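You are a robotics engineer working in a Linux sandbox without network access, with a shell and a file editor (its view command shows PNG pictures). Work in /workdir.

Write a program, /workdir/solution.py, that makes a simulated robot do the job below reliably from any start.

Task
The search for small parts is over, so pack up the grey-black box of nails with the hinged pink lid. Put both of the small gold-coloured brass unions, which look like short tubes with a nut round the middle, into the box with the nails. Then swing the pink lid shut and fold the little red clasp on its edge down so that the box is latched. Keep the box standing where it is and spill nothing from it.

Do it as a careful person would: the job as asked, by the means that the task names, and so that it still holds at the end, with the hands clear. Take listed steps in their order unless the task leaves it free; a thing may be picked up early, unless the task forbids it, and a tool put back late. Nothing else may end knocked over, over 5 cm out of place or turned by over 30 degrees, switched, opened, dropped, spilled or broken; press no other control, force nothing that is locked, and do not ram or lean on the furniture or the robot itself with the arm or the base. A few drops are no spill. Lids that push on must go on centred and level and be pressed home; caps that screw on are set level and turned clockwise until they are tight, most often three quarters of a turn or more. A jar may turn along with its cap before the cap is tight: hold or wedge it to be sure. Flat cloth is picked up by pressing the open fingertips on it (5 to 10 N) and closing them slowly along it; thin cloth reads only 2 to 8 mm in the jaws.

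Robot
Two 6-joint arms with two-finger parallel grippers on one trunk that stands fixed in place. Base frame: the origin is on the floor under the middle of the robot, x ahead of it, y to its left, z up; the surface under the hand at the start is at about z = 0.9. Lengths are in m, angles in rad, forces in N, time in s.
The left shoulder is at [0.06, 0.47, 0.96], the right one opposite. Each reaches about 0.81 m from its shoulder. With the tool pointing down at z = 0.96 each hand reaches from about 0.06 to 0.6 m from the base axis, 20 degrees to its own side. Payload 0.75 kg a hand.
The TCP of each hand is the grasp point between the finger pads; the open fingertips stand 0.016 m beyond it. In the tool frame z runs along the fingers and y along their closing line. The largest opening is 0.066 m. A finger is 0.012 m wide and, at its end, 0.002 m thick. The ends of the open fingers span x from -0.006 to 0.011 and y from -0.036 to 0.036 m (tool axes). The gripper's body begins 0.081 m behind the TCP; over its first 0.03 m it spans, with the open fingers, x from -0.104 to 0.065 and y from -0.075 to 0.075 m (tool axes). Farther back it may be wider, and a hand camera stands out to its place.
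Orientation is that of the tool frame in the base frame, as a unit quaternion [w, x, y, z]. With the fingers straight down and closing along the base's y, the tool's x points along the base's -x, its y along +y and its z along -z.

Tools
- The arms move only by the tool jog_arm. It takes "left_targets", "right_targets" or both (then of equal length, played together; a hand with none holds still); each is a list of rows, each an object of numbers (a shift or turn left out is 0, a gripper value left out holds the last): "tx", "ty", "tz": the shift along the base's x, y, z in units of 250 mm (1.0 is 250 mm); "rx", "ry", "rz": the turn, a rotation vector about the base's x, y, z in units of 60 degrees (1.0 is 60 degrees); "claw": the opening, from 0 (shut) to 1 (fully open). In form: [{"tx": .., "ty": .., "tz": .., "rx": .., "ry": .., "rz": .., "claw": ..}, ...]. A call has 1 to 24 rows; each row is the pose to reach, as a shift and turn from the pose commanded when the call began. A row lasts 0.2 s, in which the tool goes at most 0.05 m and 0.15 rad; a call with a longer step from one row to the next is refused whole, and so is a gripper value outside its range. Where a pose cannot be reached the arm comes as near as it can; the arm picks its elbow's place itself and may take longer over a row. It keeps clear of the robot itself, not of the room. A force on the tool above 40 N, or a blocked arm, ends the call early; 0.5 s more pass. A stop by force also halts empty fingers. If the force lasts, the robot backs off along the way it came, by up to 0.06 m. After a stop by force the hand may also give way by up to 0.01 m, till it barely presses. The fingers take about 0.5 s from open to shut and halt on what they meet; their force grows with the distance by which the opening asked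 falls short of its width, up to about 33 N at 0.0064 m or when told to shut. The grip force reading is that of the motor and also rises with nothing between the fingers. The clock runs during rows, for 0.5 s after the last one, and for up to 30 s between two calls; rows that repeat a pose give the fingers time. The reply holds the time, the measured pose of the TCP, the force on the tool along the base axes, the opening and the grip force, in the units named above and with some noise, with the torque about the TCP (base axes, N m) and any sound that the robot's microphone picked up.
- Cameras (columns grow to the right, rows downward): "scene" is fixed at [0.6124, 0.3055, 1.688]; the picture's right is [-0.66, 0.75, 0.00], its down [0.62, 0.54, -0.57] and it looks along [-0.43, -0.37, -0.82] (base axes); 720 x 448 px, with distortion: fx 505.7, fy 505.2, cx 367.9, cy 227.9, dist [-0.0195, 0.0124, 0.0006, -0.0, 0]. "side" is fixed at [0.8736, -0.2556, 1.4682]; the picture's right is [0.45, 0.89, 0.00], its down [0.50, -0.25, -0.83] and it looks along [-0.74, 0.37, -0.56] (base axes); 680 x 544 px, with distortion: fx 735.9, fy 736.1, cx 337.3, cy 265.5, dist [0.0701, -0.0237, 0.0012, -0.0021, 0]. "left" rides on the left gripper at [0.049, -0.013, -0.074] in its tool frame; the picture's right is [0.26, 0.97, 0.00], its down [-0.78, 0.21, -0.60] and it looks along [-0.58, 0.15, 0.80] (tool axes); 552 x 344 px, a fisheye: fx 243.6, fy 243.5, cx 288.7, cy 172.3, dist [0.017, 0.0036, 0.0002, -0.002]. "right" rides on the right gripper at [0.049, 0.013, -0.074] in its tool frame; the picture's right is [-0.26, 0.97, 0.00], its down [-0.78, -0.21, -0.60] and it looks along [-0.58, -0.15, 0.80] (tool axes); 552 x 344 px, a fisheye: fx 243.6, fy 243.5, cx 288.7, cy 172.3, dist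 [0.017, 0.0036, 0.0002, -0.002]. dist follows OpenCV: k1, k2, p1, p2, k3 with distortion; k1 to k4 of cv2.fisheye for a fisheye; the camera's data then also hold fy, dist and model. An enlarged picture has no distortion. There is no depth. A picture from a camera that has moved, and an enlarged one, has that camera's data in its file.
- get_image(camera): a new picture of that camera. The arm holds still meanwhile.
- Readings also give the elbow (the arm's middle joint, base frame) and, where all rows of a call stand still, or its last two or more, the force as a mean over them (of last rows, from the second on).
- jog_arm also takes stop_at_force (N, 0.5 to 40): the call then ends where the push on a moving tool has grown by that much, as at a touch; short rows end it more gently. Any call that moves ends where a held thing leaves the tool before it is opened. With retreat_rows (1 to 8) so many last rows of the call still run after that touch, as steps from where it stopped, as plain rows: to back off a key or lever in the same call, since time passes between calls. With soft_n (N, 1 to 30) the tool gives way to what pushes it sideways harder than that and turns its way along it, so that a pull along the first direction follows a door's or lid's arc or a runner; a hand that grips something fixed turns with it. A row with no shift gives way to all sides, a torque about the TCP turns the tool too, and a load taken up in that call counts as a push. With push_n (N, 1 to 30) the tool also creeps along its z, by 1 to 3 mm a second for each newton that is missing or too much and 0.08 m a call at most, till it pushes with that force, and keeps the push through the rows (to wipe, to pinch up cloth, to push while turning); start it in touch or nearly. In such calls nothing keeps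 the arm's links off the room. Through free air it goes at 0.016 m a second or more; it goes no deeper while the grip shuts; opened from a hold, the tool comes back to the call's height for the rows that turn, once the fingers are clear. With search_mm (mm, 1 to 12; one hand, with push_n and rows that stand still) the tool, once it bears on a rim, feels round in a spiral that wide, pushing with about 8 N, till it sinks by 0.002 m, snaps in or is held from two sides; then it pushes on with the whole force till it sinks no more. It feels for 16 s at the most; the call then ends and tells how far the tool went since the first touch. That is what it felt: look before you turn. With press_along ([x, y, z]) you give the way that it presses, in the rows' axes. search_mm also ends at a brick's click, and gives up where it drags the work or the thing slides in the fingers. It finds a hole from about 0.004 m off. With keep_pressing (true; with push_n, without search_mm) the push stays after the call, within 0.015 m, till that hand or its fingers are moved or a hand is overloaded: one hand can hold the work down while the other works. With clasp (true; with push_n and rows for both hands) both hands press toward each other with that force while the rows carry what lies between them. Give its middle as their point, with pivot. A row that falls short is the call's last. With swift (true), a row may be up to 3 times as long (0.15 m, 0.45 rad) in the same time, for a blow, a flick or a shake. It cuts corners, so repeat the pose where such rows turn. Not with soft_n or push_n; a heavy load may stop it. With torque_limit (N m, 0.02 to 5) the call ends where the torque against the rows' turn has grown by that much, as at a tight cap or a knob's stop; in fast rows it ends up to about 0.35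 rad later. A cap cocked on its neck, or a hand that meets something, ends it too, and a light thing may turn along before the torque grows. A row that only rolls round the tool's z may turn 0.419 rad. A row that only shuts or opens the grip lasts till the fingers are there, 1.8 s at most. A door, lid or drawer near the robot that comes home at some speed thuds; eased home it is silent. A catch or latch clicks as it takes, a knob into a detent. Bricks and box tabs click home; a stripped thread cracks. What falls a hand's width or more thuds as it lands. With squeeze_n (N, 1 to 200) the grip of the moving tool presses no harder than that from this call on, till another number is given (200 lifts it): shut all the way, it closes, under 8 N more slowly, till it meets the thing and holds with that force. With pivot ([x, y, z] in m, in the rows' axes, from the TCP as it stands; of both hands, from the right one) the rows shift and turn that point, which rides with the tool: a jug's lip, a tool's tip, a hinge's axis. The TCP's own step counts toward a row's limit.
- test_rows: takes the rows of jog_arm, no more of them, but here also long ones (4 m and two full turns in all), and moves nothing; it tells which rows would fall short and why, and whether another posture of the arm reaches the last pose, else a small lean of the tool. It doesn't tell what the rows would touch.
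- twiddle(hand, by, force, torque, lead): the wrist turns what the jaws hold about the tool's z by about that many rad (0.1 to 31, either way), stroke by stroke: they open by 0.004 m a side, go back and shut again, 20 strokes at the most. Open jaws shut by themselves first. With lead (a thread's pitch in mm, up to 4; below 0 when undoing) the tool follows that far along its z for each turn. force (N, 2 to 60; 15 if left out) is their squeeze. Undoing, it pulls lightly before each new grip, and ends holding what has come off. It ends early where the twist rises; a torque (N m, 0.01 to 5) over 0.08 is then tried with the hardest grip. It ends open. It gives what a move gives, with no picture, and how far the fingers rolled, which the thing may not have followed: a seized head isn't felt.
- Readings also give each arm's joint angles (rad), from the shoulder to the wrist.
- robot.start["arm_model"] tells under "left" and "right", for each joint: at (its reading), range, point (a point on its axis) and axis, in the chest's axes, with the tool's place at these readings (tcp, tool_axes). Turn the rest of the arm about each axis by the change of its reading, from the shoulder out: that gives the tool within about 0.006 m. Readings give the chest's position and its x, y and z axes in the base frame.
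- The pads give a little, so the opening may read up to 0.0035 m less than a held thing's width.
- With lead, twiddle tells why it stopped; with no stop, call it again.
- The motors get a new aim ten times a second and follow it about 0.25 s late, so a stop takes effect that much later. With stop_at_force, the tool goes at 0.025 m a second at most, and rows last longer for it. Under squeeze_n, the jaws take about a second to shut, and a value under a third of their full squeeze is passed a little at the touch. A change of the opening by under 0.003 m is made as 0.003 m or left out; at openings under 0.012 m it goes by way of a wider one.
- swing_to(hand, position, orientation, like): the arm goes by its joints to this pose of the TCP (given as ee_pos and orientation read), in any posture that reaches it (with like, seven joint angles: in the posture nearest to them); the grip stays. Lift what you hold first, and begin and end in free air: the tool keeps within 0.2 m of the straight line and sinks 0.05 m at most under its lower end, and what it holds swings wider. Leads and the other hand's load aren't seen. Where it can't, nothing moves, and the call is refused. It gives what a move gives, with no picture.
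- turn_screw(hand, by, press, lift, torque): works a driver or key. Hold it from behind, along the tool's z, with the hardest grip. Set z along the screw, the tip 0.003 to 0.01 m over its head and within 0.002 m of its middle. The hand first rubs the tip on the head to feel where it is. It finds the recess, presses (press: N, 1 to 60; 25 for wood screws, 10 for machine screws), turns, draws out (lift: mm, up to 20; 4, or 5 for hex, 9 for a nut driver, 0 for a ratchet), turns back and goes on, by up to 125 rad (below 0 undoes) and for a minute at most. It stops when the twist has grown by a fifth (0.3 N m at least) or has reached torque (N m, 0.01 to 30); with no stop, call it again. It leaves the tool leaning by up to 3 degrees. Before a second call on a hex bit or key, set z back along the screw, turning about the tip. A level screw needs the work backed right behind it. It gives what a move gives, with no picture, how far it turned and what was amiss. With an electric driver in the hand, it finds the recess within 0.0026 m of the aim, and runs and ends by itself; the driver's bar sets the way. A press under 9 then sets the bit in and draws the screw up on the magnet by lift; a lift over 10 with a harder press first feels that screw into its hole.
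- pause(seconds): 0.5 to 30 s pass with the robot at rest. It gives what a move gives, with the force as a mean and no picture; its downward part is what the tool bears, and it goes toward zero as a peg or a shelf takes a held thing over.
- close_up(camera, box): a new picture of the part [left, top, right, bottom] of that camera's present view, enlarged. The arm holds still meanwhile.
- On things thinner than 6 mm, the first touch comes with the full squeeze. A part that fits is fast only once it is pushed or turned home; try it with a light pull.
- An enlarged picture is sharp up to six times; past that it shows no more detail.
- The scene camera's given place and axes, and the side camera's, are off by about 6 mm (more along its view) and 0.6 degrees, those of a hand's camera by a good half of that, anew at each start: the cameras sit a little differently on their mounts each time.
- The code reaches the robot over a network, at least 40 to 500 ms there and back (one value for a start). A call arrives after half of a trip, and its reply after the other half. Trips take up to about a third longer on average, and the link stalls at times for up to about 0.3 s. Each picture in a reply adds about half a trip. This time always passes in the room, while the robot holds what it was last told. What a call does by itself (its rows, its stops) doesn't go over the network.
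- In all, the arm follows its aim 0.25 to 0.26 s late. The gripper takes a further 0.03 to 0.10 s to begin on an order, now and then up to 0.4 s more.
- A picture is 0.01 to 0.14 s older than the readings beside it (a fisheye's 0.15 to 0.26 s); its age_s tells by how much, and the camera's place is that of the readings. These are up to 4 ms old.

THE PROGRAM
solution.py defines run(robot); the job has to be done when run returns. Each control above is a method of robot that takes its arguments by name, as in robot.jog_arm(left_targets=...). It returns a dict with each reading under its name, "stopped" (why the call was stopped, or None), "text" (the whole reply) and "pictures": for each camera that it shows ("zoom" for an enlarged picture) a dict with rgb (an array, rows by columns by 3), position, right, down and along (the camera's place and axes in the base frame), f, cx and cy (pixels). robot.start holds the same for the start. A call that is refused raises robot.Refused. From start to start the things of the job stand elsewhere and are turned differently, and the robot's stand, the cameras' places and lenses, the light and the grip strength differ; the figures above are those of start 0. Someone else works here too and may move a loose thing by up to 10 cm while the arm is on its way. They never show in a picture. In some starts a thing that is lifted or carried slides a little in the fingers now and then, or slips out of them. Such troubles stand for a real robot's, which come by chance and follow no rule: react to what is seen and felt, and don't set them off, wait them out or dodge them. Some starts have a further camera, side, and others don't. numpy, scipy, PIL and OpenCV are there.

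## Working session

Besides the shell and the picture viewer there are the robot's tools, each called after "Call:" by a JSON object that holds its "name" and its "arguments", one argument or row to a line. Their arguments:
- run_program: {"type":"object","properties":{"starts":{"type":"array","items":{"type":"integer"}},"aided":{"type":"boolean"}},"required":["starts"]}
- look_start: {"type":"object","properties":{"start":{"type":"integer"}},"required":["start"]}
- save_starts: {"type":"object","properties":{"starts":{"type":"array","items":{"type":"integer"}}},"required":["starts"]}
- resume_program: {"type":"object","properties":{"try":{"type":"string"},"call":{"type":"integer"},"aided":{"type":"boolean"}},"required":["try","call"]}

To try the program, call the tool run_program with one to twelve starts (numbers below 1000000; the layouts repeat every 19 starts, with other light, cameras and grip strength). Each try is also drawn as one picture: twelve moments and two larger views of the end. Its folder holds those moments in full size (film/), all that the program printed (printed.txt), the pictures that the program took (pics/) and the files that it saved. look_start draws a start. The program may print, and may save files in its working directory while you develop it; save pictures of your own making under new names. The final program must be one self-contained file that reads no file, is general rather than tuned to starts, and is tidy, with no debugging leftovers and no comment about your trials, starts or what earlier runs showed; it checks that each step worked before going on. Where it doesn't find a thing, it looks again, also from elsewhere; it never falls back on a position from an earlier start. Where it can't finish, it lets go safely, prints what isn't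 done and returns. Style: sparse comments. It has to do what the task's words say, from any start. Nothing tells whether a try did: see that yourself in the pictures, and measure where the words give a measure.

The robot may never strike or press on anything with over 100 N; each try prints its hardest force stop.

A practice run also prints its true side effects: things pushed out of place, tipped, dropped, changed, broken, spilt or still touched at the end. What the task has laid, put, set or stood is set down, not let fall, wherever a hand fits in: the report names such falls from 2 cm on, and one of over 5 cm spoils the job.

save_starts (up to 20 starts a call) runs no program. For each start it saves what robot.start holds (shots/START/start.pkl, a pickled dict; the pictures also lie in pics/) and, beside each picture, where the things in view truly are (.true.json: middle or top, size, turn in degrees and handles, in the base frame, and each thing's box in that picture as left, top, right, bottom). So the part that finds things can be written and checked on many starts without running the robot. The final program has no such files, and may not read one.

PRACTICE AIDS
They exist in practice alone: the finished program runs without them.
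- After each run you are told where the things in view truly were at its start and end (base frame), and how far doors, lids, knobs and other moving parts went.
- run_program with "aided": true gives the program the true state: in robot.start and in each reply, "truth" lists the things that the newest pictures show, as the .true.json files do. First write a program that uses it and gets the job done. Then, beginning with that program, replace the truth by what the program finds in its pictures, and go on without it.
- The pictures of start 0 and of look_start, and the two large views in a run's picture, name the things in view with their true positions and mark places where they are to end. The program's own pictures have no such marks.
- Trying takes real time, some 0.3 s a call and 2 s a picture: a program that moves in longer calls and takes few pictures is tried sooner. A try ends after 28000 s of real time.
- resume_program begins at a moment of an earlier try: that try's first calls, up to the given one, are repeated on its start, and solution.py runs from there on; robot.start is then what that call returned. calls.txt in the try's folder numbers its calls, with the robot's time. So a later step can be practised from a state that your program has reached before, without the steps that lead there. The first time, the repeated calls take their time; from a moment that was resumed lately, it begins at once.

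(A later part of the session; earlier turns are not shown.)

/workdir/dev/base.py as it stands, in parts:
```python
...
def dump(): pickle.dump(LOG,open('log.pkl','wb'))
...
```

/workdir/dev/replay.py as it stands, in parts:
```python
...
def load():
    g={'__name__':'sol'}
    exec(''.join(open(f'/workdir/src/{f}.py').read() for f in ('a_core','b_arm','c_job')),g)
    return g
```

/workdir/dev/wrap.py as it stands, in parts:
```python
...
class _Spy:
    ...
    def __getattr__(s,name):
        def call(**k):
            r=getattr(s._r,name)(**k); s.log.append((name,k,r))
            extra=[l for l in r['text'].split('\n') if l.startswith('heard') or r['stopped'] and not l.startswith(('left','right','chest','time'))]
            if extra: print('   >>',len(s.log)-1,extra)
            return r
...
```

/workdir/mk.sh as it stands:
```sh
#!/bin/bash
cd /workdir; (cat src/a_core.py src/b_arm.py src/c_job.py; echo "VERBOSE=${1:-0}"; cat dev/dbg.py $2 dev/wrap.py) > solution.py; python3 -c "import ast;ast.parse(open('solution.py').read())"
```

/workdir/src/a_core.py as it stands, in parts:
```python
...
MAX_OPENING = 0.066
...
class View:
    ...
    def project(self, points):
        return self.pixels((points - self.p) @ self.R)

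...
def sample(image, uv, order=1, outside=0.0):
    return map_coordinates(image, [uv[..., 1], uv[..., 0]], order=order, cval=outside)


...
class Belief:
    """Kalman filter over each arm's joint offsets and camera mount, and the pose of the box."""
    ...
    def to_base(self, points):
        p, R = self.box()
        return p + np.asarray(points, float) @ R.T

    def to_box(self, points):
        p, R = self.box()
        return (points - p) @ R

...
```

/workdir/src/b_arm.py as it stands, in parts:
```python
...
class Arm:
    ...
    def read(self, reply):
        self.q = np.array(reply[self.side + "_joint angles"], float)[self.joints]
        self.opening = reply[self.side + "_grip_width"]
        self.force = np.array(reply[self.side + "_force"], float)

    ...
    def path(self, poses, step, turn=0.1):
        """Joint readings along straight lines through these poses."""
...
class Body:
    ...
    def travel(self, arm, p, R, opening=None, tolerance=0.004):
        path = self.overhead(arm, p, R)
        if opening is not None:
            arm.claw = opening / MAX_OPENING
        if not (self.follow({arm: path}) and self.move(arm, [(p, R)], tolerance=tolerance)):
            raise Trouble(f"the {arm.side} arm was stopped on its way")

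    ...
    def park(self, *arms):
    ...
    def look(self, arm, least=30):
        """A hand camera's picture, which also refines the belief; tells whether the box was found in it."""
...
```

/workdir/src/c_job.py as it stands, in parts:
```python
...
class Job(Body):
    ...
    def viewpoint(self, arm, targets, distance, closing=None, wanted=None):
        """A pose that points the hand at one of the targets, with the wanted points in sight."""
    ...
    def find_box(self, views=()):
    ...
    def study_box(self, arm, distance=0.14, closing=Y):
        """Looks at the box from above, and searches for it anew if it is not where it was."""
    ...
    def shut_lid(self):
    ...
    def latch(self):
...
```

```bash
cd /workdir && cat dev/replay.py; cat dev/ov.py; python3 - <<'E'
import cv2,numpy as np
ims=[cv2.imread(f'runs/017_start18/pics/{n}.png') for n in ('011_left','021_right','049_right','083_left')]
ims=[cv2.resize(i,None,fx=1.5,fy=1.5,interpolation=cv2.INTER_CUBIC) for i in ims]
cv2.imwrite('v/a.png',np.vstack([np.hstack(ims[:2]),np.hstack(ims[2:])]))
E
```

```text
import pickle,sys,numpy as np
class Done(Exception): pass
class Fake:
    class Refused(Exception): pass
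    def __init__(s,path,upto=10**9):
        s.L=pickle.load(open(path,'rb')); s.start=s.L[0][2]; s.i=0; s.upto=upto
    def __getattr__(s,name):
        def call(**k):
            if s.i>=min(s.upto,len(s.L)-1): raise Done
            s.i+=1
            assert s.L[s.i][0]==name,(s.i,name,s.L[s.i][0])
            return s.L[s.i][2]
        return call
def load():
    g={'__name__':'sol'}
    exec(''.join(open(f'/workdir/src/{f}.py').read() for f in ('a_core','b_arm','c_job')),g)
    return g
import sys; sys.path.insert(0,'dev')
from replay import *
import cv2
RUN=sys.argv[1]; want=[int(a) for a in sys.argv[2:]]
g={'__name__':'sol'}; src=open(f'runs/{RUN}/solution.py').read(); exec(src[:src.index('VERBOSE=')] if 'VERBOSE=' in src else src,g); globals().update(g)
np.set_printoptions(suppress=True,precision=1,linewidth=200)
r=Fake(f'runs/{RUN}/log.pkl',max(want)); j=Job(r); out=[]
old=Body.look
def look(s,arm):
    v,f=old(s,arm)
    if r.i in want:
        print(r.i,f,'x',s.belief.x[arm.first:arm.first+12]*1e3,'tip-raw',(arm.pose()[0]-arm.chain(arm.q)[0])*1e3)
        pts=s.belief.to_base(box_edges(s.belief.to_box(v.p),s.lid_angle)[0]); uv=v.project(pts)
        lo=np.maximum(uv.min(0)-15,0).astype(int); hi=np.minimum(uv.max(0)+15,v.rgb.shape[1::-1]).astype(int)
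        if (hi-lo).min()<30: lo,hi=np.array([0,0]),np.array(v.rgb.shape[1::-1])
        k=min(660/(hi-lo)[0],500/(hi-lo)[1]); im=cv2.resize(v.rgb[lo[1]:hi[1],lo[0]:hi[0]],None,fx=k,fy=k,interpolation=cv2.INTER_CUBIC).clip(0,255).astype(np.uint8)
        p,R=arm.pose(); uv=np.vstack([uv,v.project(p+finger_edges(arm.opening)[0]@R.T)])
        for u in uv: cv2.circle(im,tuple(((u-lo+.5)*k-.5).round().astype(int).tolist()),1,(0,255,0),-1)
        o=np.zeros((500,660,3),np.uint8); o[:im.shape[0],:im.shape[1]]=im[:500,:660]; out.append(o)
    return v,f
Body.look=look
try: j.work()
except Done: pass
out+= [0*out[0]]*(len(out)%2)
cv2.imwrite('v/a.png',np.vstack([np.hstack(out[i:i+2]) for i in range(0,len(out),2)])[...,::-1])
```

View /workdir/v/a.png

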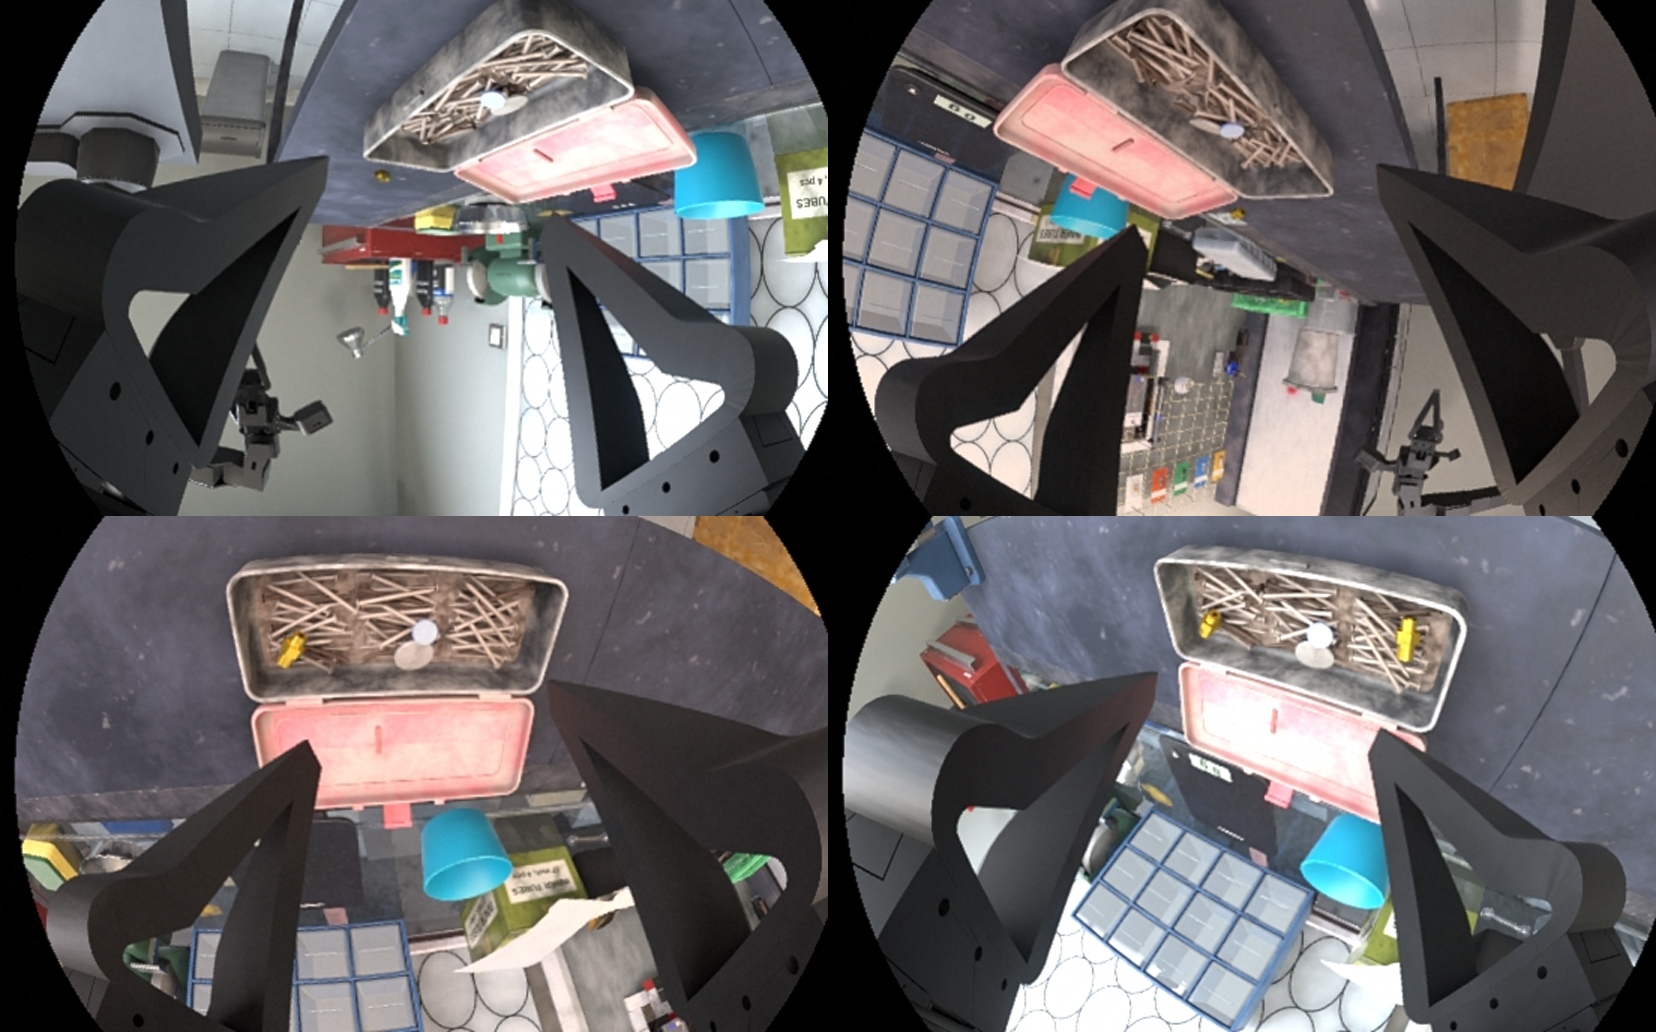

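```bash
cd /workdir && cat > dev/x_map.py <<'E'

def _work(job):
    job.park(*job.arms)
    job.find_box([View(job.robot.start["pictures"][name]) for name in job.fixed])
    arm=job.arms[1]
    job.study_box(arm,0.19); job.study_box(arm,0.13,-X)
    out={}
    for k,y in enumerate((-0.06,0,0.06)):
        t=job.belief.to_base([0.0,y,0.03])
        pose=job.viewpoint(arm,[t],0.07,Y)
        job.travel(arm,*pose,MAX_OPENING,tolerance=None)
        v,f=job.look(arm)
        _pk.dump((v.rgb,v.p,v.R,v.f,v.c,v.dist,job.belief.x),open(f'top{k}.pkl','wb'))
        for yy in (y-0.02,y+0.02):
          for xx in (-0.025,0.0,0.025):
            c=v.project(job.belief.to_base([xx,yy,0.01])); h=16
            r=job.robot.close_up(camera=arm.side,box=[int(c[0]-h),int(c[1]-h),int(c[0]+h),int(c[1]+h)])
            T=r['truth']; T=T['things'] if isinstance(T,dict) else T
            for th in T: out[(th['name'],tuple(th['centre']))]=th
    _pk.dump(out,open('things.pkl','wb')); print(len(out))
Job.work=_work
E
./mk.sh 0 dev/x_map.py; python3 - <<'E'
import json,numpy as np
for s in range(20):
    t=json.load(open(f'/workdir/shots/{s}/pics/000_scene.true.json'))['things']
    b=[x for x in t if x['name']=='nail box'][0]
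    print(s,b['centre'],b['yaw'],[(int(round((x['centre'][0]-b['centre'][0])*1e3)),int(round((x['centre'][1]-b['centre'][1])*1e3)),x.get('tilt')) for x in t if 'nail' in x['name'] and 'box' not in x['name']][:5], {x['name'] for x in t}-{'brass union','nail box','nail box lid','nail box clasp','rusty nail'})
E
```

```text
0 [0.359, -0.03, 0.917] -90.0 [(-20, 64, 5), (-16, 55, 4), (-31, 62, 2), (0, 63, 4), (-21, 60, 2)] set()
1 [0.359, -0.03, 0.917] -90.0 [(-20, 64, 5), (-16, 55, 4), (0, 63, 4), (-31, 62, 2), (-21, 60, 2)] set()
2 [0.359, -0.03, 0.917] -90.0 [(-20, 64, 5), (-16, 55, 4), (-22, -49, 88), (-27, -63, 2), (-16, -66, 46)] set()
3 [0.359, -0.03, 0.917] -90.0 [(-20, 64, 5), (-16, 55, 4), (0, 63, 4), (-21, 60, 2), (-31, 62, 2)] set()
4 [0.408, -0.08, 0.917] -90.0 [(-26, -63, 2), (-15, -66, 46), (-21, -49, 88), (-17, -64, 2), (-1, -65, 4)] set()
5 [0.359, -0.03, 0.917] -90.0 [(-27, -63, 2), (-16, -66, 46), (-22, -49, 88), (-18, -64, 2), (-2, -65, 4)] set()
6 [0.359, -0.03, 0.917] -90.0 [(-22, -49, 88), (-27, -63, 2), (-20, 64, 5), (-16, -66, 46), (-16, 55, 4)] set()
7 [0.359, -0.03, 0.917] -90.0 [(-20, 64, 5), (-16, 55, 4), (-31, 62, 2), (0, 63, 4), (-21, 60, 2)] set()
8 [0.358, -0.08, 0.917] -90.0 [(-1, -65, 4), (-15, -66, 46), (-19, 64, 5), (-21, -49, 88), (-15, 55, 4)] set()
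9 [0.359, -0.03, 0.917] -90.0 [(-20, 64, 5), (-16, 55, 4), (0, 63, 4), (-31, 62, 2), (-21, 60, 2)] set()
10 [0.408, -0.08, 0.917] -90.0 [(-26, -63, 2), (-21, -49, 88), (-15, -66, 46), (-17, -64, 2), (-1, -65, 4)] set()
11 [0.359, -0.03, 0.917] -90.0 [(-20, 64, 5), (-16, 55, 4), (0, 63, 4), (-31, 62, 2), (-21, 60, 2)] set()
12 [0.359, -0.08, 0.917] -90.0 [(-16, -66, 46), (-2, -65, 4), (-27, -63, 2), (-18, -64, 2), (-22, -49, 88)] set()
13 [0.359, -0.03, 0.917] -90.0 [(-20, 64, 5), (-16, 55, 4), (0, 63, 4), (-31, 62, 2), (-21, 60, 2)] set()
14 [0.359, -0.03, 0.917] -90.0 [(-20, 64, 5), (-16, 55, 4), (0, 63, 4), (-21, 60, 2), (-31, 62, 2)] set()
15 [0.359, -0.03, 0.917] -90.0 [(-20, 64, 5), (-16, 55, 4), (0, 63, 4), (-31, 62, 2), (-21, 60, 2)] set()
16 [0.409, -0.08, 0.917] -90.0 [(-27, -63, 2), (-16, -66, 46), (-22, -49, 88), (-18, -64, 2), (-2, -65, 4)] set()
17 [0.359, -0.03, 0.917] -90.0 [(-20, 64, 5), (-16, 55, 4), (0, 63, 4), (-21, 60, 2), (-31, 62, 2)] set()
18 [0.409, -0.08, 0.917] -90.0 [(-27, -63, 2), (-16, -66, 46), (-18, -64, 2), (-22, -49, 88), (-2, -65, 4)] set()
19 [0.359, -0.03, 0.917] -90.0 [(-16, 55, 4), (-20, 64, 5), (0, 63, 4), (-21, 60, 2), (-31, 62, 2)] set()
```

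Call:
{"name": "run_program", "arguments": {
  "starts": [1],
  "aided": true
}}

```text
start 1: the program ran to its end; ended at 33 s after 37 calls; force stops 0; side effects: none; picture: runs/018_start1/film.png
truly, at the start (base frame, m): brass union middle [0.385, 0.223, 0.906], turned -132.0 degrees; nail box middle [0.359, -0.03, 0.917], turned -90.0 degrees; brass union middle [0.351, -0.216, 0.906], turned 177.0 degrees; nail box lid middle [0.454, -0.03, 0.935], turned to 166.0 degrees (shut 0.0, open 166.0); nail box clasp middle [0.507, -0.03, 0.953], turned to 60.0 degrees (shut 0.0, open 60.0); rusty nail middle [0.339, 0.034, 0.914], turned -65.0 degrees; rusty nail middle [0.343, 0.025, 0.917], turned -128.0 degrees; rusty nail middle [0.359, 0.033, 0.916], turned 45.0 degrees; rusty nail middle [0.328, 0.032, 0.906], turned -88.0 degrees; rusty nail middle [0.338, 0.03, 0.909], turned -124.0 degrees; rusty nail middle [0.352, 0.029, 0.913], turned 120.0 degrees; rusty nail middle [0.349, 0.029, 0.91], turned 67.0 degrees; rusty nail middle [0.339, 0.03, 0.906], turned 93.0 degrees; rusty nail middle [0.366, 0.027, 0.913], turned -77.0 degrees; rusty nail middle [0.348, 0.027, 0.906], turned -85.0 degrees; rusty nail middle [0.358, 0.029, 0.909], turned -106.0 degrees
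truly, at the end (base frame, m): brass union middle [0.385, 0.223, 0.906], turned -132.0 degrees; nail box middle [0.359, -0.03, 0.917], turned -90.0 degrees; brass union middle [0.351, -0.216, 0.906], turned 177.0 degrees; nail box lid middle [0.454, -0.03, 0.935], turned to 166.0 degrees (shut 0.0, open 166.0); nail box clasp middle [0.507, -0.03, 0.953], turned to 60.0 degrees (shut 0.0, open 60.0); vice jaw middle [0.234, -0.65, 0.97], slid to 0.0 (shut 0.0, open 0.08); vice screw bar middle [0.16, -0.65, 0.946], turned to 0.0 degrees (shut 0.0, open 200.0); rusty nail middle [0.357, -0.095, 0.913], turned 116.0 degrees; rusty nail middle [0.343, -0.096, 0.91], turned -120.0 degrees; rusty nail middle [0.341, -0.094, 0.906], turned 91.0 degrees; rusty nail middle [0.375, -0.095, 0.912], turned 96.0 degrees; rusty nail middle [0.332, -0.093, 0.906], turned -87.0 degrees; rusty nail middle [0.364, -0.092, 0.913], turned -69.0 degrees; rusty nail middle [0.383, -0.096, 0.913], turned -130.0 degrees; rusty nail middle [0.361, -0.091, 0.91], turned -104.0 degrees; rusty nail middle [0.355, -0.086, 0.909], turned 67.0 degrees
truly, parts that move: nail box lid turns from 0 (shut) to 166 (open) degrees: 166 at the start, 166 to 166 on the way, 166 at the end; nail box clasp turns from 0 (shut) to 60 (open) degrees: 60 at the start, 60 to 60 on the way, 60 at the end; vice jaw slides from 0 (shut) to 80 (open) mm: 0 at the start, 0 to 0 on the way, 0 at the end; vice screw bar turns from 0 (shut) to 200 (open) degrees: 0 at the start, 0 to 0 on the way, 0 at the end
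[6] look r True [(50, 68, 4.1), (172, 180, 10.7)] box [355.6 -21.7 901.2] 0.7
[9] look r True [(64, 68, 2.8), (170, 181, 1.4)] box [354.5 -24.7 902. ] 0.5
[12] look r True [(68, 68, 0.2), (125, 132, 2.6)] box [352.4 -22.  901.6] 1.2
[21] look r True [(66, 68, 0.2), (103, 114, 0.7)] box [352.4 -21.5 901.8] 1.3
[30] look r True [(68, 68, 0.2), (126, 137, 0.6)] box [352.5 -21.4 902. ] 1.2
34
Both unions are in the box, and the box is shut and latched.
```

```bash
cd /workdir && cat > dev/x_top.py <<'E'
import sys; sys.path.insert(0,'dev')
from replay import *
import cv2
g=load(); globals().update(g)
T=pickle.load(open('runs/018_start1/things.pkl','rb'))
c0=np.array([0.359,-0.03,0.9])
rows=[]
for (n,c),t in T.items():
    if 'box' in n or 'union' in n: continue
    rows.append((n,((np.array(c)-c0)*1e3).round(),t['yaw'],t['tilt'],t['size'],t['foot_top_z']))
for r in sorted(rows,key=lambda r:r[1][1]): print(r)
k=7
xs,ys=np.meshgrid(np.arange(-50,50,1/k),np.arange(-108,108,1/k),indexing='ij')
out=np.zeros(xs.shape+(3,))
for i,yc in enumerate((-60,0,60)):
    rgb,p,R,f,c,dist,x=pickle.load(open(f'runs/018_start1/top{i}.pkl','rb'))
    v=View.__new__(View); v.rgb,v.p,v.R,v.f,v.c,v.dist,v.fisheye=rgb,p,R,f,c,dist,True
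    b=Belief(); b.x=x
    print(b.to_box(p))
    uv=v.project(b.to_base(np.dstack([xs,ys,0*xs+9])/1e3))
    im=np.dstack([sample(rgb[...,j],uv,3) for j in range(3)])
    m=(np.abs(ys-yc)<=30)|((yc!=0)&(ys*np.sign(yc)>60))
    out[m]=im[m]
out=out.clip(0,255).astype(np.uint8); o2=out.copy()
for n,c,yaw,tilt,size,ft in rows:
    d=np.array([np.cos(np.radians(yaw)),np.sin(np.radians(yaw))])*size[0]*500
    P=lambda q:(int((q[1]+108)*k),int((q[0]+50)*k))
    top=(ft[1]-0.9)*1e3
    col=tuple(int(a) for a in cv2.applyColorMap(np.uint8([[np.clip((top-8)/14,0,1)*255]]),cv2.COLORMAP_JET)[0,0][::-1])
    cv2.line(o2,P(c[:2]-d),P(c[:2]+d),col,3); cv2.putText(o2,f'{top:.0f}',P(c[:2]),0,0.5,(255,255,255),2)
cv2.imwrite('v/a.png',np.vstack([out,o2])[...,::-1])
E
python3 dev/x_top.py
```

```text
('rusty nail', array([ 24., -66.,  13.]), -130.0, 81, [0.05, 0.006, 0.006], [0.904, 0.922])
('rusty nail', array([-16., -66.,  10.]), -120.0, 46, [0.045, 0.006, 0.006], [0.905, 0.914])
('rusty nail', array([ -2., -65.,  13.]), 116.0, 4, [0.045, 0.006, 0.006], [0.909, 0.916])
('rusty nail', array([ 16., -65.,  12.]), 96.0, 5, [0.045, 0.006, 0.006], [0.908, 0.916])
('rusty nail', array([  5., -62.,  13.]), -69.0, 177, [0.045, 0.006, 0.006], [0.908, 0.917])
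('rusty nail', array([  2., -61.,  10.]), -104.0, 32, [0.05, 0.006, 0.006], [0.904, 0.915])
('rusty nail', array([ 24., -61.,  10.]), -117.0, 8, [0.045, 0.006, 0.006], [0.905, 0.916])
('rusty nail', array([ 19., -60.,   9.]), 61.0, 1, [0.045, 0.006, 0.006], [0.906, 0.913])
('rusty nail', array([ -4., -56.,   9.]), 67.0, 66, [0.05, 0.006, 0.006], [0.904, 0.914])
('rusty nail', array([ 20., -53.,  13.]), 68.0, 118, [0.05, 0.006, 0.006], [0.902, 0.924])
('rusty nail', array([-22., -49.,  10.]), -128.0, 88, [0.05, 0.006, 0.006], [0.905, 0.916])
('rusty nail', array([-15.,  -5.,   9.]), 77.0, 8, [0.045, 0.006, 0.006], [0.905, 0.912])
('rusty nail', array([ 2., -4.,  9.]), 76.0, 4, [0.05, 0.006, 0.006], [0.905, 0.913])
('rusty nail', array([-17.,  -3.,  13.]), 101.0, 6, [0.05, 0.006, 0.006], [0.909, 0.917])
('rusty nail', array([-5., -3., 12.]), -84.0, 4, [0.05, 0.006, 0.006], [0.908, 0.916])
('rusty nail', array([20., -2., 16.]), -76.0, 12, [0.05, 0.006, 0.006], [0.91, 0.922])
('rusty nail', array([-9., -2.,  9.]), -105.0, 3, [0.045, 0.006, 0.006], [0.905, 0.914])
('rusty nail', array([22.,  3., 12.]), 69.0, 22, [0.05, 0.006, 0.006], [0.904, 0.92])
('rusty nail', array([-20.,   3.,  10.]), 65.0, 12, [0.05, 0.006, 0.006], [0.904, 0.915])
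('rusty nail', array([-1.,  6., 16.]), -119.0, 18, [0.045, 0.006, 0.006], [0.911, 0.92])
('rusty nail', array([ 7.,  6., 15.]), 115.0, 13, [0.045, 0.006, 0.006], [0.906, 0.923])
('blue plastic disc', array([ 6., 16., 19.]), -84.0, 15, [0.016, 0.017, 0.002], [0.915, 0.923])
('rusty nail', array([-16.,  55.,  17.]), -128.0, 4, [0.045, 0.006, 0.006], [0.912, 0.922])
('rusty nail', array([ 7., 57., 13.]), -77.0, 4, [0.05, 0.006, 0.006], [0.909, 0.916])
('rusty nail', array([-7., 59., 13.]), 120.0, 5, [0.05, 0.006, 0.006], [0.91, 0.916])
('rusty nail', array([15., 59., 16.]), -141.0, 1, [0.045, 0.006, 0.006], [0.912, 0.919])
('rusty nail', array([-10.,  59.,  10.]), 67.0, 4, [0.05, 0.006, 0.006], [0.905, 0.915])
('rusty nail', array([ 0., 63., 16.]), 45.0, 4, [0.05, 0.006, 0.006], [0.912, 0.92])
('rusty nail', array([-20.,  64.,  14.]), -65.0, 5, [0.05, 0.006, 0.006], [0.91, 0.917])
[-0.04818959 -0.05547113  0.18923131]
[-0.06364549 -0.00830362  0.18267248]
[-0.07563674  0.02464647  0.17498139]
```

View /workdir/v/a.png

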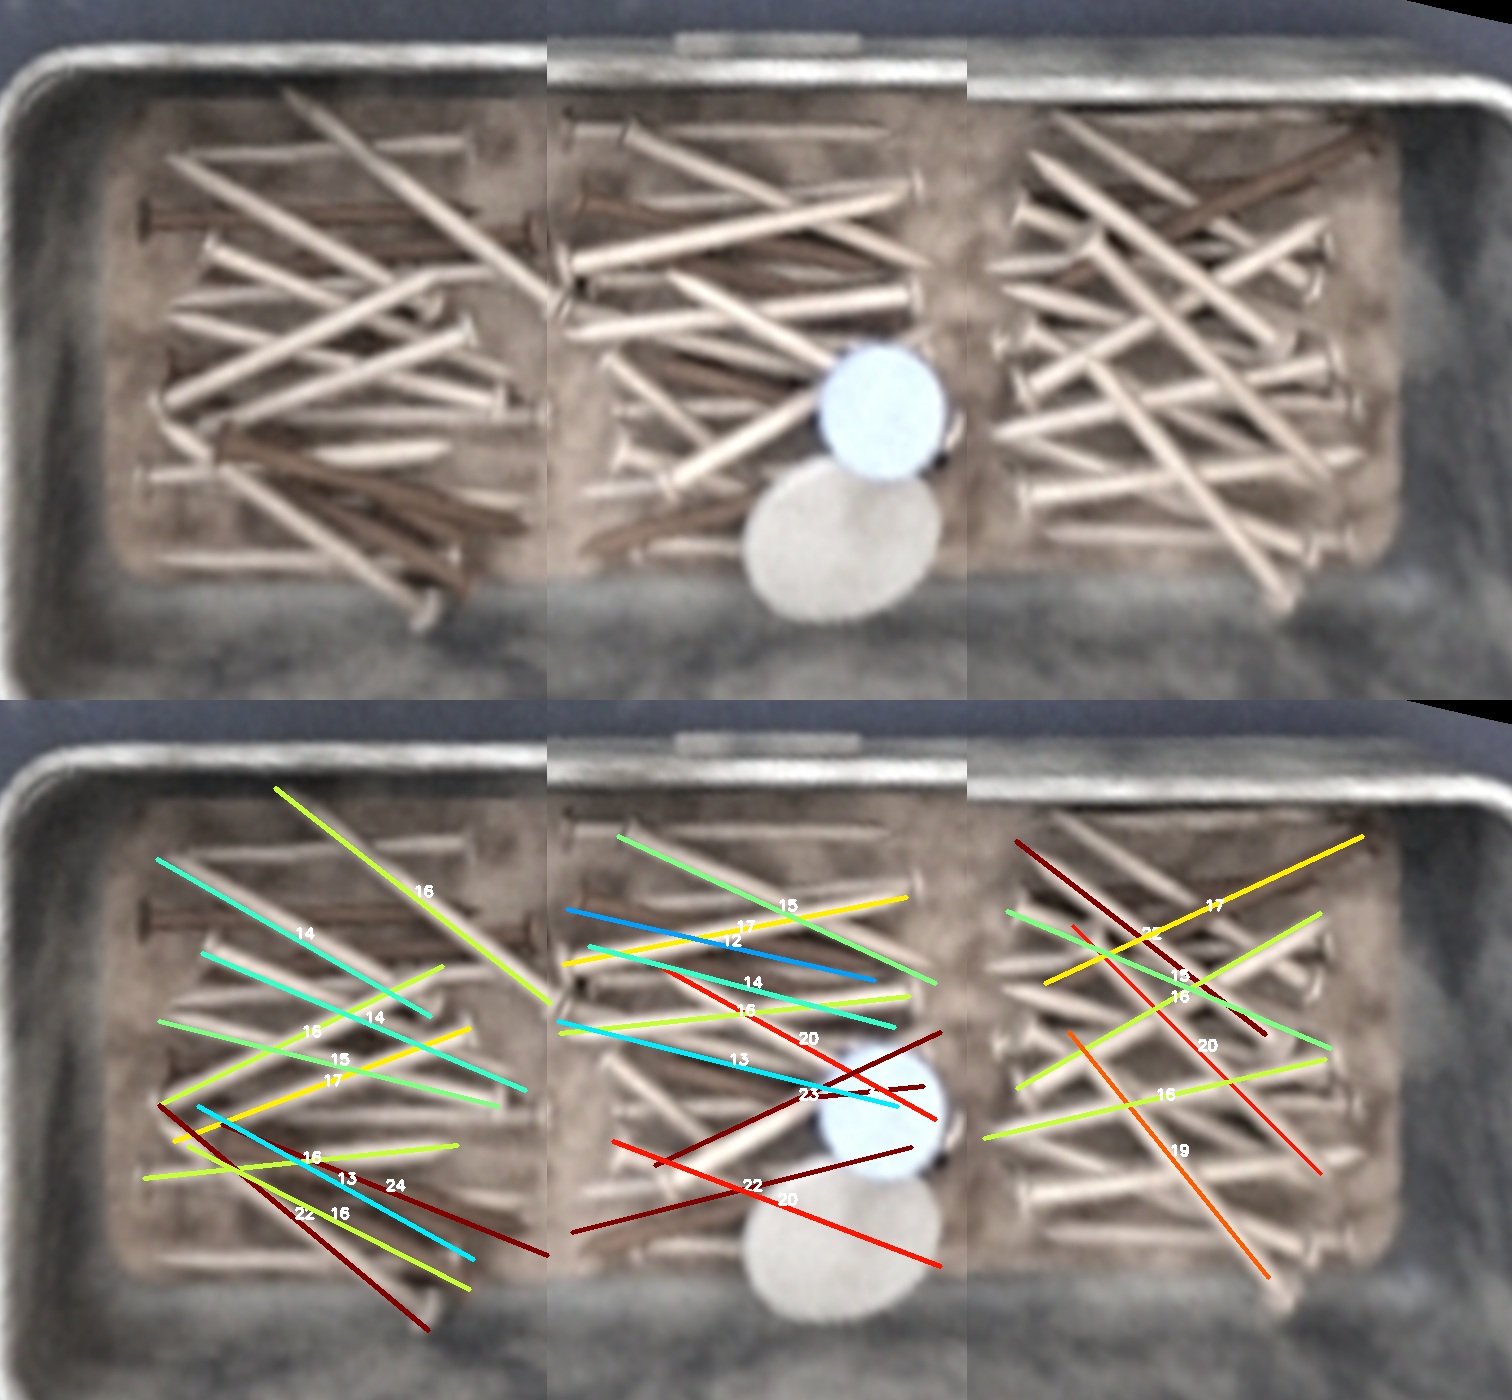

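```bash
cd /workdir && cat >> dev/wrap.py <<'E'

def dump_things(job,tag,ends=(-1,1),c0=None):
    v=View(job.robot.start['pictures']['scene']); out={}
    for e in ends:
      for yy in ((0.05*e,0.075*e) if e else (0,)):
        for xx in (-0.03,-0.015,0.0,0.015,0.03):
            c=v.project(job.belief.to_base([xx,yy,0.01])); h=4
            try: r=job.robot.close_up(camera='scene',box=[int(c[0]-h),int(c[1]-h),int(c[0]+h),int(c[1]+h)])
            except Exception as ex: print(ex); h=8; r=job.robot.close_up(camera='scene',box=[int(c[0]-h),int(c[1]-h),int(c[0]+h),int(c[1]+h)])
            T=r['truth']; T=T['things'] if isinstance(T,dict) else T
            for th in T: out[(th['name'],tuple(th['centre']))]=th
    _pk.dump(out,open(f'things_{tag}.pkl','wb')); print(tag,len(out))
E
cat > dev/x_st.py <<'E'
STATE='/workdir/runs/017_start18/state_shut_lid_63.pkl'
def stage(job):
    job.park(*job.arms)
    dump_things(job,'a',(-1,0,1))
E
./mk.sh 0 dev/x_st.py
```

```text
(no output)
```

Call:
{"name": "resume_program", "arguments": {
  "try": "017_start18",
  "call": 63,
  "aided": true
}}

```text
start 18: the program ran to its end; ended at 172 s after 26 calls; force stops 0; side effects: none; picture: runs/019_start18/film.png
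truly, at the start (base frame, m): brass union middle [0.543, 0.136, 0.906], turned 24.0 degrees; nail box middle [0.409, -0.08, 0.917], turned -90.0 degrees; brass union middle [0.441, -0.314, 0.906], turned -34.0 degrees; nail box lid middle [0.504, -0.08, 0.935], turned to 166.0 degrees (shut 0.0, open 166.0); nail box clasp middle [0.557, -0.08, 0.953], turned to 60.0 degrees (shut 0.0, open 60.0); rusty nail middle [0.382, -0.143, 0.906], turned -87.0 degrees; rusty nail middle [0.393, -0.146, 0.91], turned -120.0 degrees; rusty nail middle [0.391, -0.144, 0.906], turned 91.0 degrees; rusty nail middle [0.387, -0.129, 0.91], turned -128.0 degrees; rusty nail middle [0.407, -0.145, 0.913], turned 116.0 degrees; rusty nail middle [0.389, -0.016, 0.914], turned -65.0 degrees; rusty nail middle [0.393, -0.025, 0.917], turned -128.0 degrees; rusty nail middle [0.405, -0.136, 0.909], turned 67.0 degrees; rusty nail middle [0.378, -0.018, 0.906], turned -88.0 degrees; rusty nail middle [0.397, -0.136, 0.906], turned -82.0 degrees; rusty nail middle [0.414, -0.142, 0.913], turned -69.0 degrees
truly, at the end (base frame, m): brass union middle [0.399, -0.008, 0.921], turned 6.0 degrees; nail box middle [0.408, -0.08, 0.917], turned -90.0 degrees; brass union middle [0.422, -0.15, 0.923], turned -35.0 degrees; nail box lid middle [0.504, -0.08, 0.935], turned to 166.0 degrees (shut 0.0, open 166.0); nail box clasp middle [0.557, -0.08, 0.953], turned to 60.0 degrees (shut 0.0, open 60.0); vice jaw middle [0.285, -0.7, 0.97], slid to 0.0 (shut 0.0, open 0.08); rusty nail middle [0.393, -0.146, 0.91], turned -120.0 degrees; rusty nail middle [0.391, -0.144, 0.906], turned 91.0 degrees; rusty nail middle [0.382, -0.143, 0.906], turned -87.0 degrees; rusty nail middle [0.407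, -0.145, 0.912], turned 116.0 degrees; vice screw bar middle [0.21, -0.7, 0.946], turned to 0.0 degrees (shut 0.0, open 200.0); rusty nail middle [0.414, -0.142, 0.912], turned -69.0 degrees; rusty nail middle [0.425, -0.145, 0.912], turned 96.0 degrees; rusty nail middle [0.411, -0.142, 0.906], turned 95.0 degrees; rusty nail middle [0.402, -0.14, 0.906], turned -84.0 degrees; rusty nail middle [0.405, -0.136, 0.909], turned 67.0 degrees
truly, parts that move: nail box lid turns from 0 (shut) to 166 (open) degrees: 166 at the start, 166 to 166 on the way, 166 at the end; nail box clasp turns from 0 (shut) to 60 (open) degrees: 60 at the start, 60 to 60 on the way, 60 at the end; vice jaw slides from 0 (shut) to 80 (open) mm: 0 at the start, 0 to 0 on the way, 0 at the end; vice screw bar turns from 0 (shut) to 200 (open) degrees: 0 at the start, 0 to 0 on the way, 0 at the end
a 16
```

```bash
cd /workdir && cat dev/show.py; python3 dev/show.py 017_start18 67 80; sed -n 66,81p runs/017_start18/calls.txt
```

```text
import pickle,sys,numpy as np
np.set_printoptions(suppress=True,precision=3,linewidth=200)
L=pickle.load(open(f'runs/{sys.argv[1]}/log.pkl','rb'))
for i in range(int(sys.argv[2]),int(sys.argv[3])+1):
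    n,k,r=L[i]
    if n!='jog_arm': print(i,n,k); continue
    for a in ('left','right'):
        if a+'_targets' in k:
            t=k[a+'_targets']; e=t[-1]
            print(i,a[0],len(t),'d',np.round([e[x]*250 for x in('tx','ty','tz')],1),'pos',np.round(np.array(r[a+'_ee_pos'])*1e3,1),'F',r[a+'_force'],'q',np.delete(r[a+'_joint angles'],2),'op',r[a+'_grip_width'],r['stopped'] and r['stopped'][:60])
67 get_image {'camera': 'right'}
68 r 15 d [ 138.  -120.1  -71.4] pos [ 509.  -220.5 1032. ] F [0.7, 0.9, 5.1] q [ 0.211  0.365  1.408  0.906  1.267 -0.654] op 0.0515 None
69 r 6 d [ -0.6   3.6 -63.1] pos [ 509.1 -219.4  968.8] F [-1.0, -0.8, 5.3] q [ 0.215  0.422  1.532  0.958  1.148 -0.82 ] op 0.0515 None
70 r 5 d [  4.6  26.6 -12.1] pos [ 511.6 -192.8  953.6] F [-15.8, -4.9, 0.4] q [ 0.271  0.471  1.506  0.969  1.094 -0.806] op 0.0515 None
71 r 5 d [-0.1 19.  -0.6] pos [ 511.6 -174.2  953.1] F [-15.9, -6.4, 0.9] q [ 0.311  0.487  1.477  0.96   1.07  -0.77 ] op 0.0515 None
72 r 17 d [-65.6 -11.2  87.4] pos [ 451.6 -183.5 1029. ] F [17.1, 4.4, 0.7] q [ 0.328  0.222  1.63   0.927  1.136 -1.534] op 0.0317 None
73 r 11 d [-24.5   4.4 -18.9] pos [ 426.3 -179.2 1011.1] F [14.4, 3.6, 0.1] q [ 0.361  0.171  1.761  0.956  1.066 -2.004] op 0.0367 None
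74 r 7 d [-16.7   8.  -47.4] pos [ 408.  -172.1  978.3] F [-0.8, -1.8, 4.4] q [ 0.396  0.169  1.881  1.023  0.969 -2.546] op 0.0528 None
75 r 9 d [ -0.1 -17.6  14.1] pos [ 408.9 -187.5  978.5] F [14.0, 7.7, -2.5] q [ 0.358  0.154  1.904  1.021  0.991 -2.585] op 0.0528 None
76 r 4 d [ -1.1 -29.2  15.8] pos [ 408.6 -216.7  996. ] F [13.0, 5.8, -3.2] q [ 0.279  0.099  1.918  0.997  1.072 -2.588] op 0.0528 None
77 r 22 d [-17.1  84.   60. ] pos [ 389.3 -135.6 1065.3] F [-12.8, -10.4, -9.3] q [ 0.648  0.236  1.295  0.351  1.424 -0.51 ] op 0.0658 None
78 r 12 d [-12.9  39.4  16.4] pos [ 376.1  -95.2 1080.6] F [-12.2, -14.7, -10.3] q [0.853 0.319 1.087 0.042 1.513 0.541] op 0.0658 None
79 r 2 d [-3.5 -6.5 17.4] pos [ 374.9  -96.4 1083.8] F [13.1, 17.5, 7.7] q [0.852 0.284 1.134 0.044 1.466 0.543] op 0.0658 None
80 get_image {'camera': 'right'}
66 158.5 s jog_arm
67 159.0 s get_image
68 163.8 s jog_arm
69 166.1 s jog_arm
70 168.1 s jog_arm
71 170.1 s jog_arm
72 174.5 s jog_arm
73 177.8 s jog_arm
74 180.8 s jog_arm
75 183.6 s jog_arm
76 185.5 s jog_arm
77 191.5 s jog_arm
78 194.9 s jog_arm
79 196.4 s jog_arm
80 196.9 s get_image
81 199.8 s jog_arm
```

```bash
cd /workdir && python3 - <<'E'
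import pickle
L=pickle.load(open('runs/019_start18/log.pkl','rb'))
for i in (64,65,66,70):
    n,k,r=L[i]; print(i,n,list(r.keys())[-6:], type(r.get('truth')))
    T=r.get('truth')
    if T: print([ (t['name'],t['centre'],t.get('tilt'),t.get('now')) for t in (T['things'] if isinstance(T,dict) else T)])
E
```

```text
64 jog_arm ['right_elbow', "left joints allow a turn about the tool's z of", 'chest position', 'chest axes', 'truth', 'pictures'] <class 'list'>
[('brass union', [0.399, -0.008, 0.921], 55, None), ('nail box', [0.408, -0.08, 0.917], 0, None), ('brass union', [0.422, -0.15, 0.923], 7, None), ('nail box lid', [0.504, -0.08, 0.935], None, 166.0), ('nail box clasp', [0.557, -0.08, 0.953], None, 60.0), ('vice jaw', [0.285, -0.7, 0.97], None, 0.0), ('rusty nail', [0.393, -0.146, 0.91], 47, None), ('rusty nail', [0.391, -0.144, 0.906], 2, None), ('rusty nail', [0.382, -0.143, 0.906], 2, None), ('rusty nail', [0.407, -0.145, 0.912], 4, None), ('vice screw bar', [0.21, -0.7, 0.946], None, 0.0), ('rusty nail', [0.414, -0.142, 0.912], 177, None), ('rusty nail', [0.425, -0.145, 0.912], 1, None), ('rusty nail', [0.411, -0.142, 0.906], 2, None), ('rusty nail', [0.402, -0.14, 0.906], 2, None), ('rusty nail', [0.405, -0.136, 0.909], 62, None)]
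65 close_up ['stopped', 'text', '15.50 times; it has an f, cx and cy of its own', 'truth', 'pictures'] <class 'list'>
[('brass union', [0.399, -0.008, 0.921], 55, None), ('nail box', [0.408, -0.08, 0.917], 0, None), ('brass union', [0.422, -0.15, 0.923], 7, None), ('nail box lid', [0.504, -0.08, 0.935], None, 166.0), ('nail box clasp', [0.557, -0.08, 0.953], None, 60.0), ('vice jaw', [0.285, -0.7, 0.97], None, 0.0), ('rusty nail', [0.393, -0.146, 0.91], 47, None), ('rusty nail', [0.391, -0.144, 0.906], 2, None), ('rusty nail', [0.382, -0.143, 0.906], 2, None), ('rusty nail', [0.407, -0.145, 0.912], 4, None), ('vice screw bar', [0.21, -0.7, 0.946], None, 0.0), ('rusty nail', [0.414, -0.142, 0.912], 177, None), ('rusty nail', [0.425, -0.145, 0.912], 1, None), ('rusty nail', [0.411, -0.142, 0.906], 2, None), ('rusty nail', [0.402, -0.14, 0.906], 2, None), ('rusty nail', [0.405, -0.136, 0.909], 62, None)]
66 close_up ['stopped', 'text', '15.50 times; it has an f, cx and cy of its own', 'truth', 'pictures'] <class 'list'>
[('brass union', [0.399, -0.008, 0.921], 55, None), ('nail box', [0.408, -0.08, 0.917], 0, None), ('brass union', [0.422, -0.15, 0.923], 7, None), ('nail box lid', [0.504, -0.08, 0.935], None, 166.0), ('nail box clasp', [0.557, -0.08, 0.953], None, 60.0), ('vice jaw', [0.285, -0.7, 0.97], None, 0.0), ('rusty nail', [0.393, -0.146, 0.91], 47, None), ('rusty nail', [0.391, -0.144, 0.906], 2, None), ('rusty nail', [0.382, -0.143, 0.906], 2, None), ('rusty nail', [0.407, -0.145, 0.912], 4, None), ('vice screw bar', [0.21, -0.7, 0.946], None, 0.0), ('rusty nail', [0.414, -0.142, 0.912], 177, None), ('rusty nail', [0.425, -0.145, 0.912], 1, None), ('rusty nail', [0.411, -0.142, 0.906], 2, None), ('rusty nail', [0.402, -0.14, 0.906], 2, None), ('rusty nail', [0.405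, -0.136, 0.909], 62, None)]
70 close_up ['stopped', 'text', '15.50 times; it has an f, cx and cy of its own', 'truth', 'pictures'] <class 'list'>
[('brass union', [0.399, -0.008, 0.921], 55, None), ('nail box', [0.408, -0.08, 0.917], 0, None), ('brass union', [0.422, -0.15, 0.923], 7, None), ('nail box lid', [0.504, -0.08, 0.935], None, 166.0), ('nail box clasp', [0.557, -0.08, 0.953], None, 60.0), ('vice jaw', [0.285, -0.7, 0.97], None, 0.0), ('rusty nail', [0.393, -0.146, 0.91], 47, None), ('rusty nail', [0.391, -0.144, 0.906], 2, None), ('rusty nail', [0.382, -0.143, 0.906], 2, None), ('rusty nail', [0.407, -0.145, 0.912], 4, None), ('vice screw bar', [0.21, -0.7, 0.946], None, 0.0), ('rusty nail', [0.414, -0.142, 0.912], 177, None), ('rusty nail', [0.425, -0.145, 0.912], 1, None), ('rusty nail', [0.411, -0.142, 0.906], 2, None), ('rusty nail', [0.402, -0.14, 0.906], 2, None), ('rusty nail', [0.405, -0.136, 0.909], 62, None)]
```

```bash
cd /workdir && python3 - <<'E'
s=open('dev/wrap.py').read()
s=s.replace("            if extra: print(","            if 'truth' in r: _track(len(s.log)-1,r['truth'])\n            if extra: print(")
s+='''
_seen={}
def _track(i,T):
    out=[]
    for t in T:
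        n,c=t['name'],np.array(t['centre'])
        if 'vice' in n: continue
        if 'now' in t:
            if abs(_seen.get(n,-99)-t['now'])>0.4: out.append(f"{n[9:]} {t['now']}")
            _seen[n]=t['now']; continue
        L=_seen.setdefault(n,[])
        dy=lambda o:abs((o['yaw']-t['yaw']+180)%360-180)
        d=lambda o:np.linalg.norm(np.array(o['centre'])-c)+(dy(o)*3e-4 if 'nail' in n and 'box' not in n else 0)
        o=min(L,key=d,default=None)
        lim=0.007 if n=='rusty nail' else 0.1
        if o is None or d(o)>lim: L.append(dict(t)); continue
        if n=='rusty nail':
            if abs(o['tilt']-t['tilt'])>12: out.append(f"nail{(c*1e3).round().astype(int).tolist()} tilt {o['tilt']}->{t['tilt']}")
        elif np.linalg.norm(np.array(o['centre'])-c)>0.0009 and c[2]<0.93 or dy(o)>0.5 and 'box' in n:
            out.append(f"{n[-5:]}{(c*1e3).round().astype(int).tolist()} y{t['yaw']:.0f} t{t['tilt']}")
        o.update(t)
    if out: print('   T',i,'; '.join(out))
'''
open('dev/wrap.py','w').write(s)
E
cat > dev/x_st.py <<'E'
STATE='/workdir/runs/017_start18/state_shut_lid_63.pkl'
def stage(job):
    job.shut_lid(); job.latch()
E
./mk.sh 1 dev/x_st.py
```

```text
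(no output)
```

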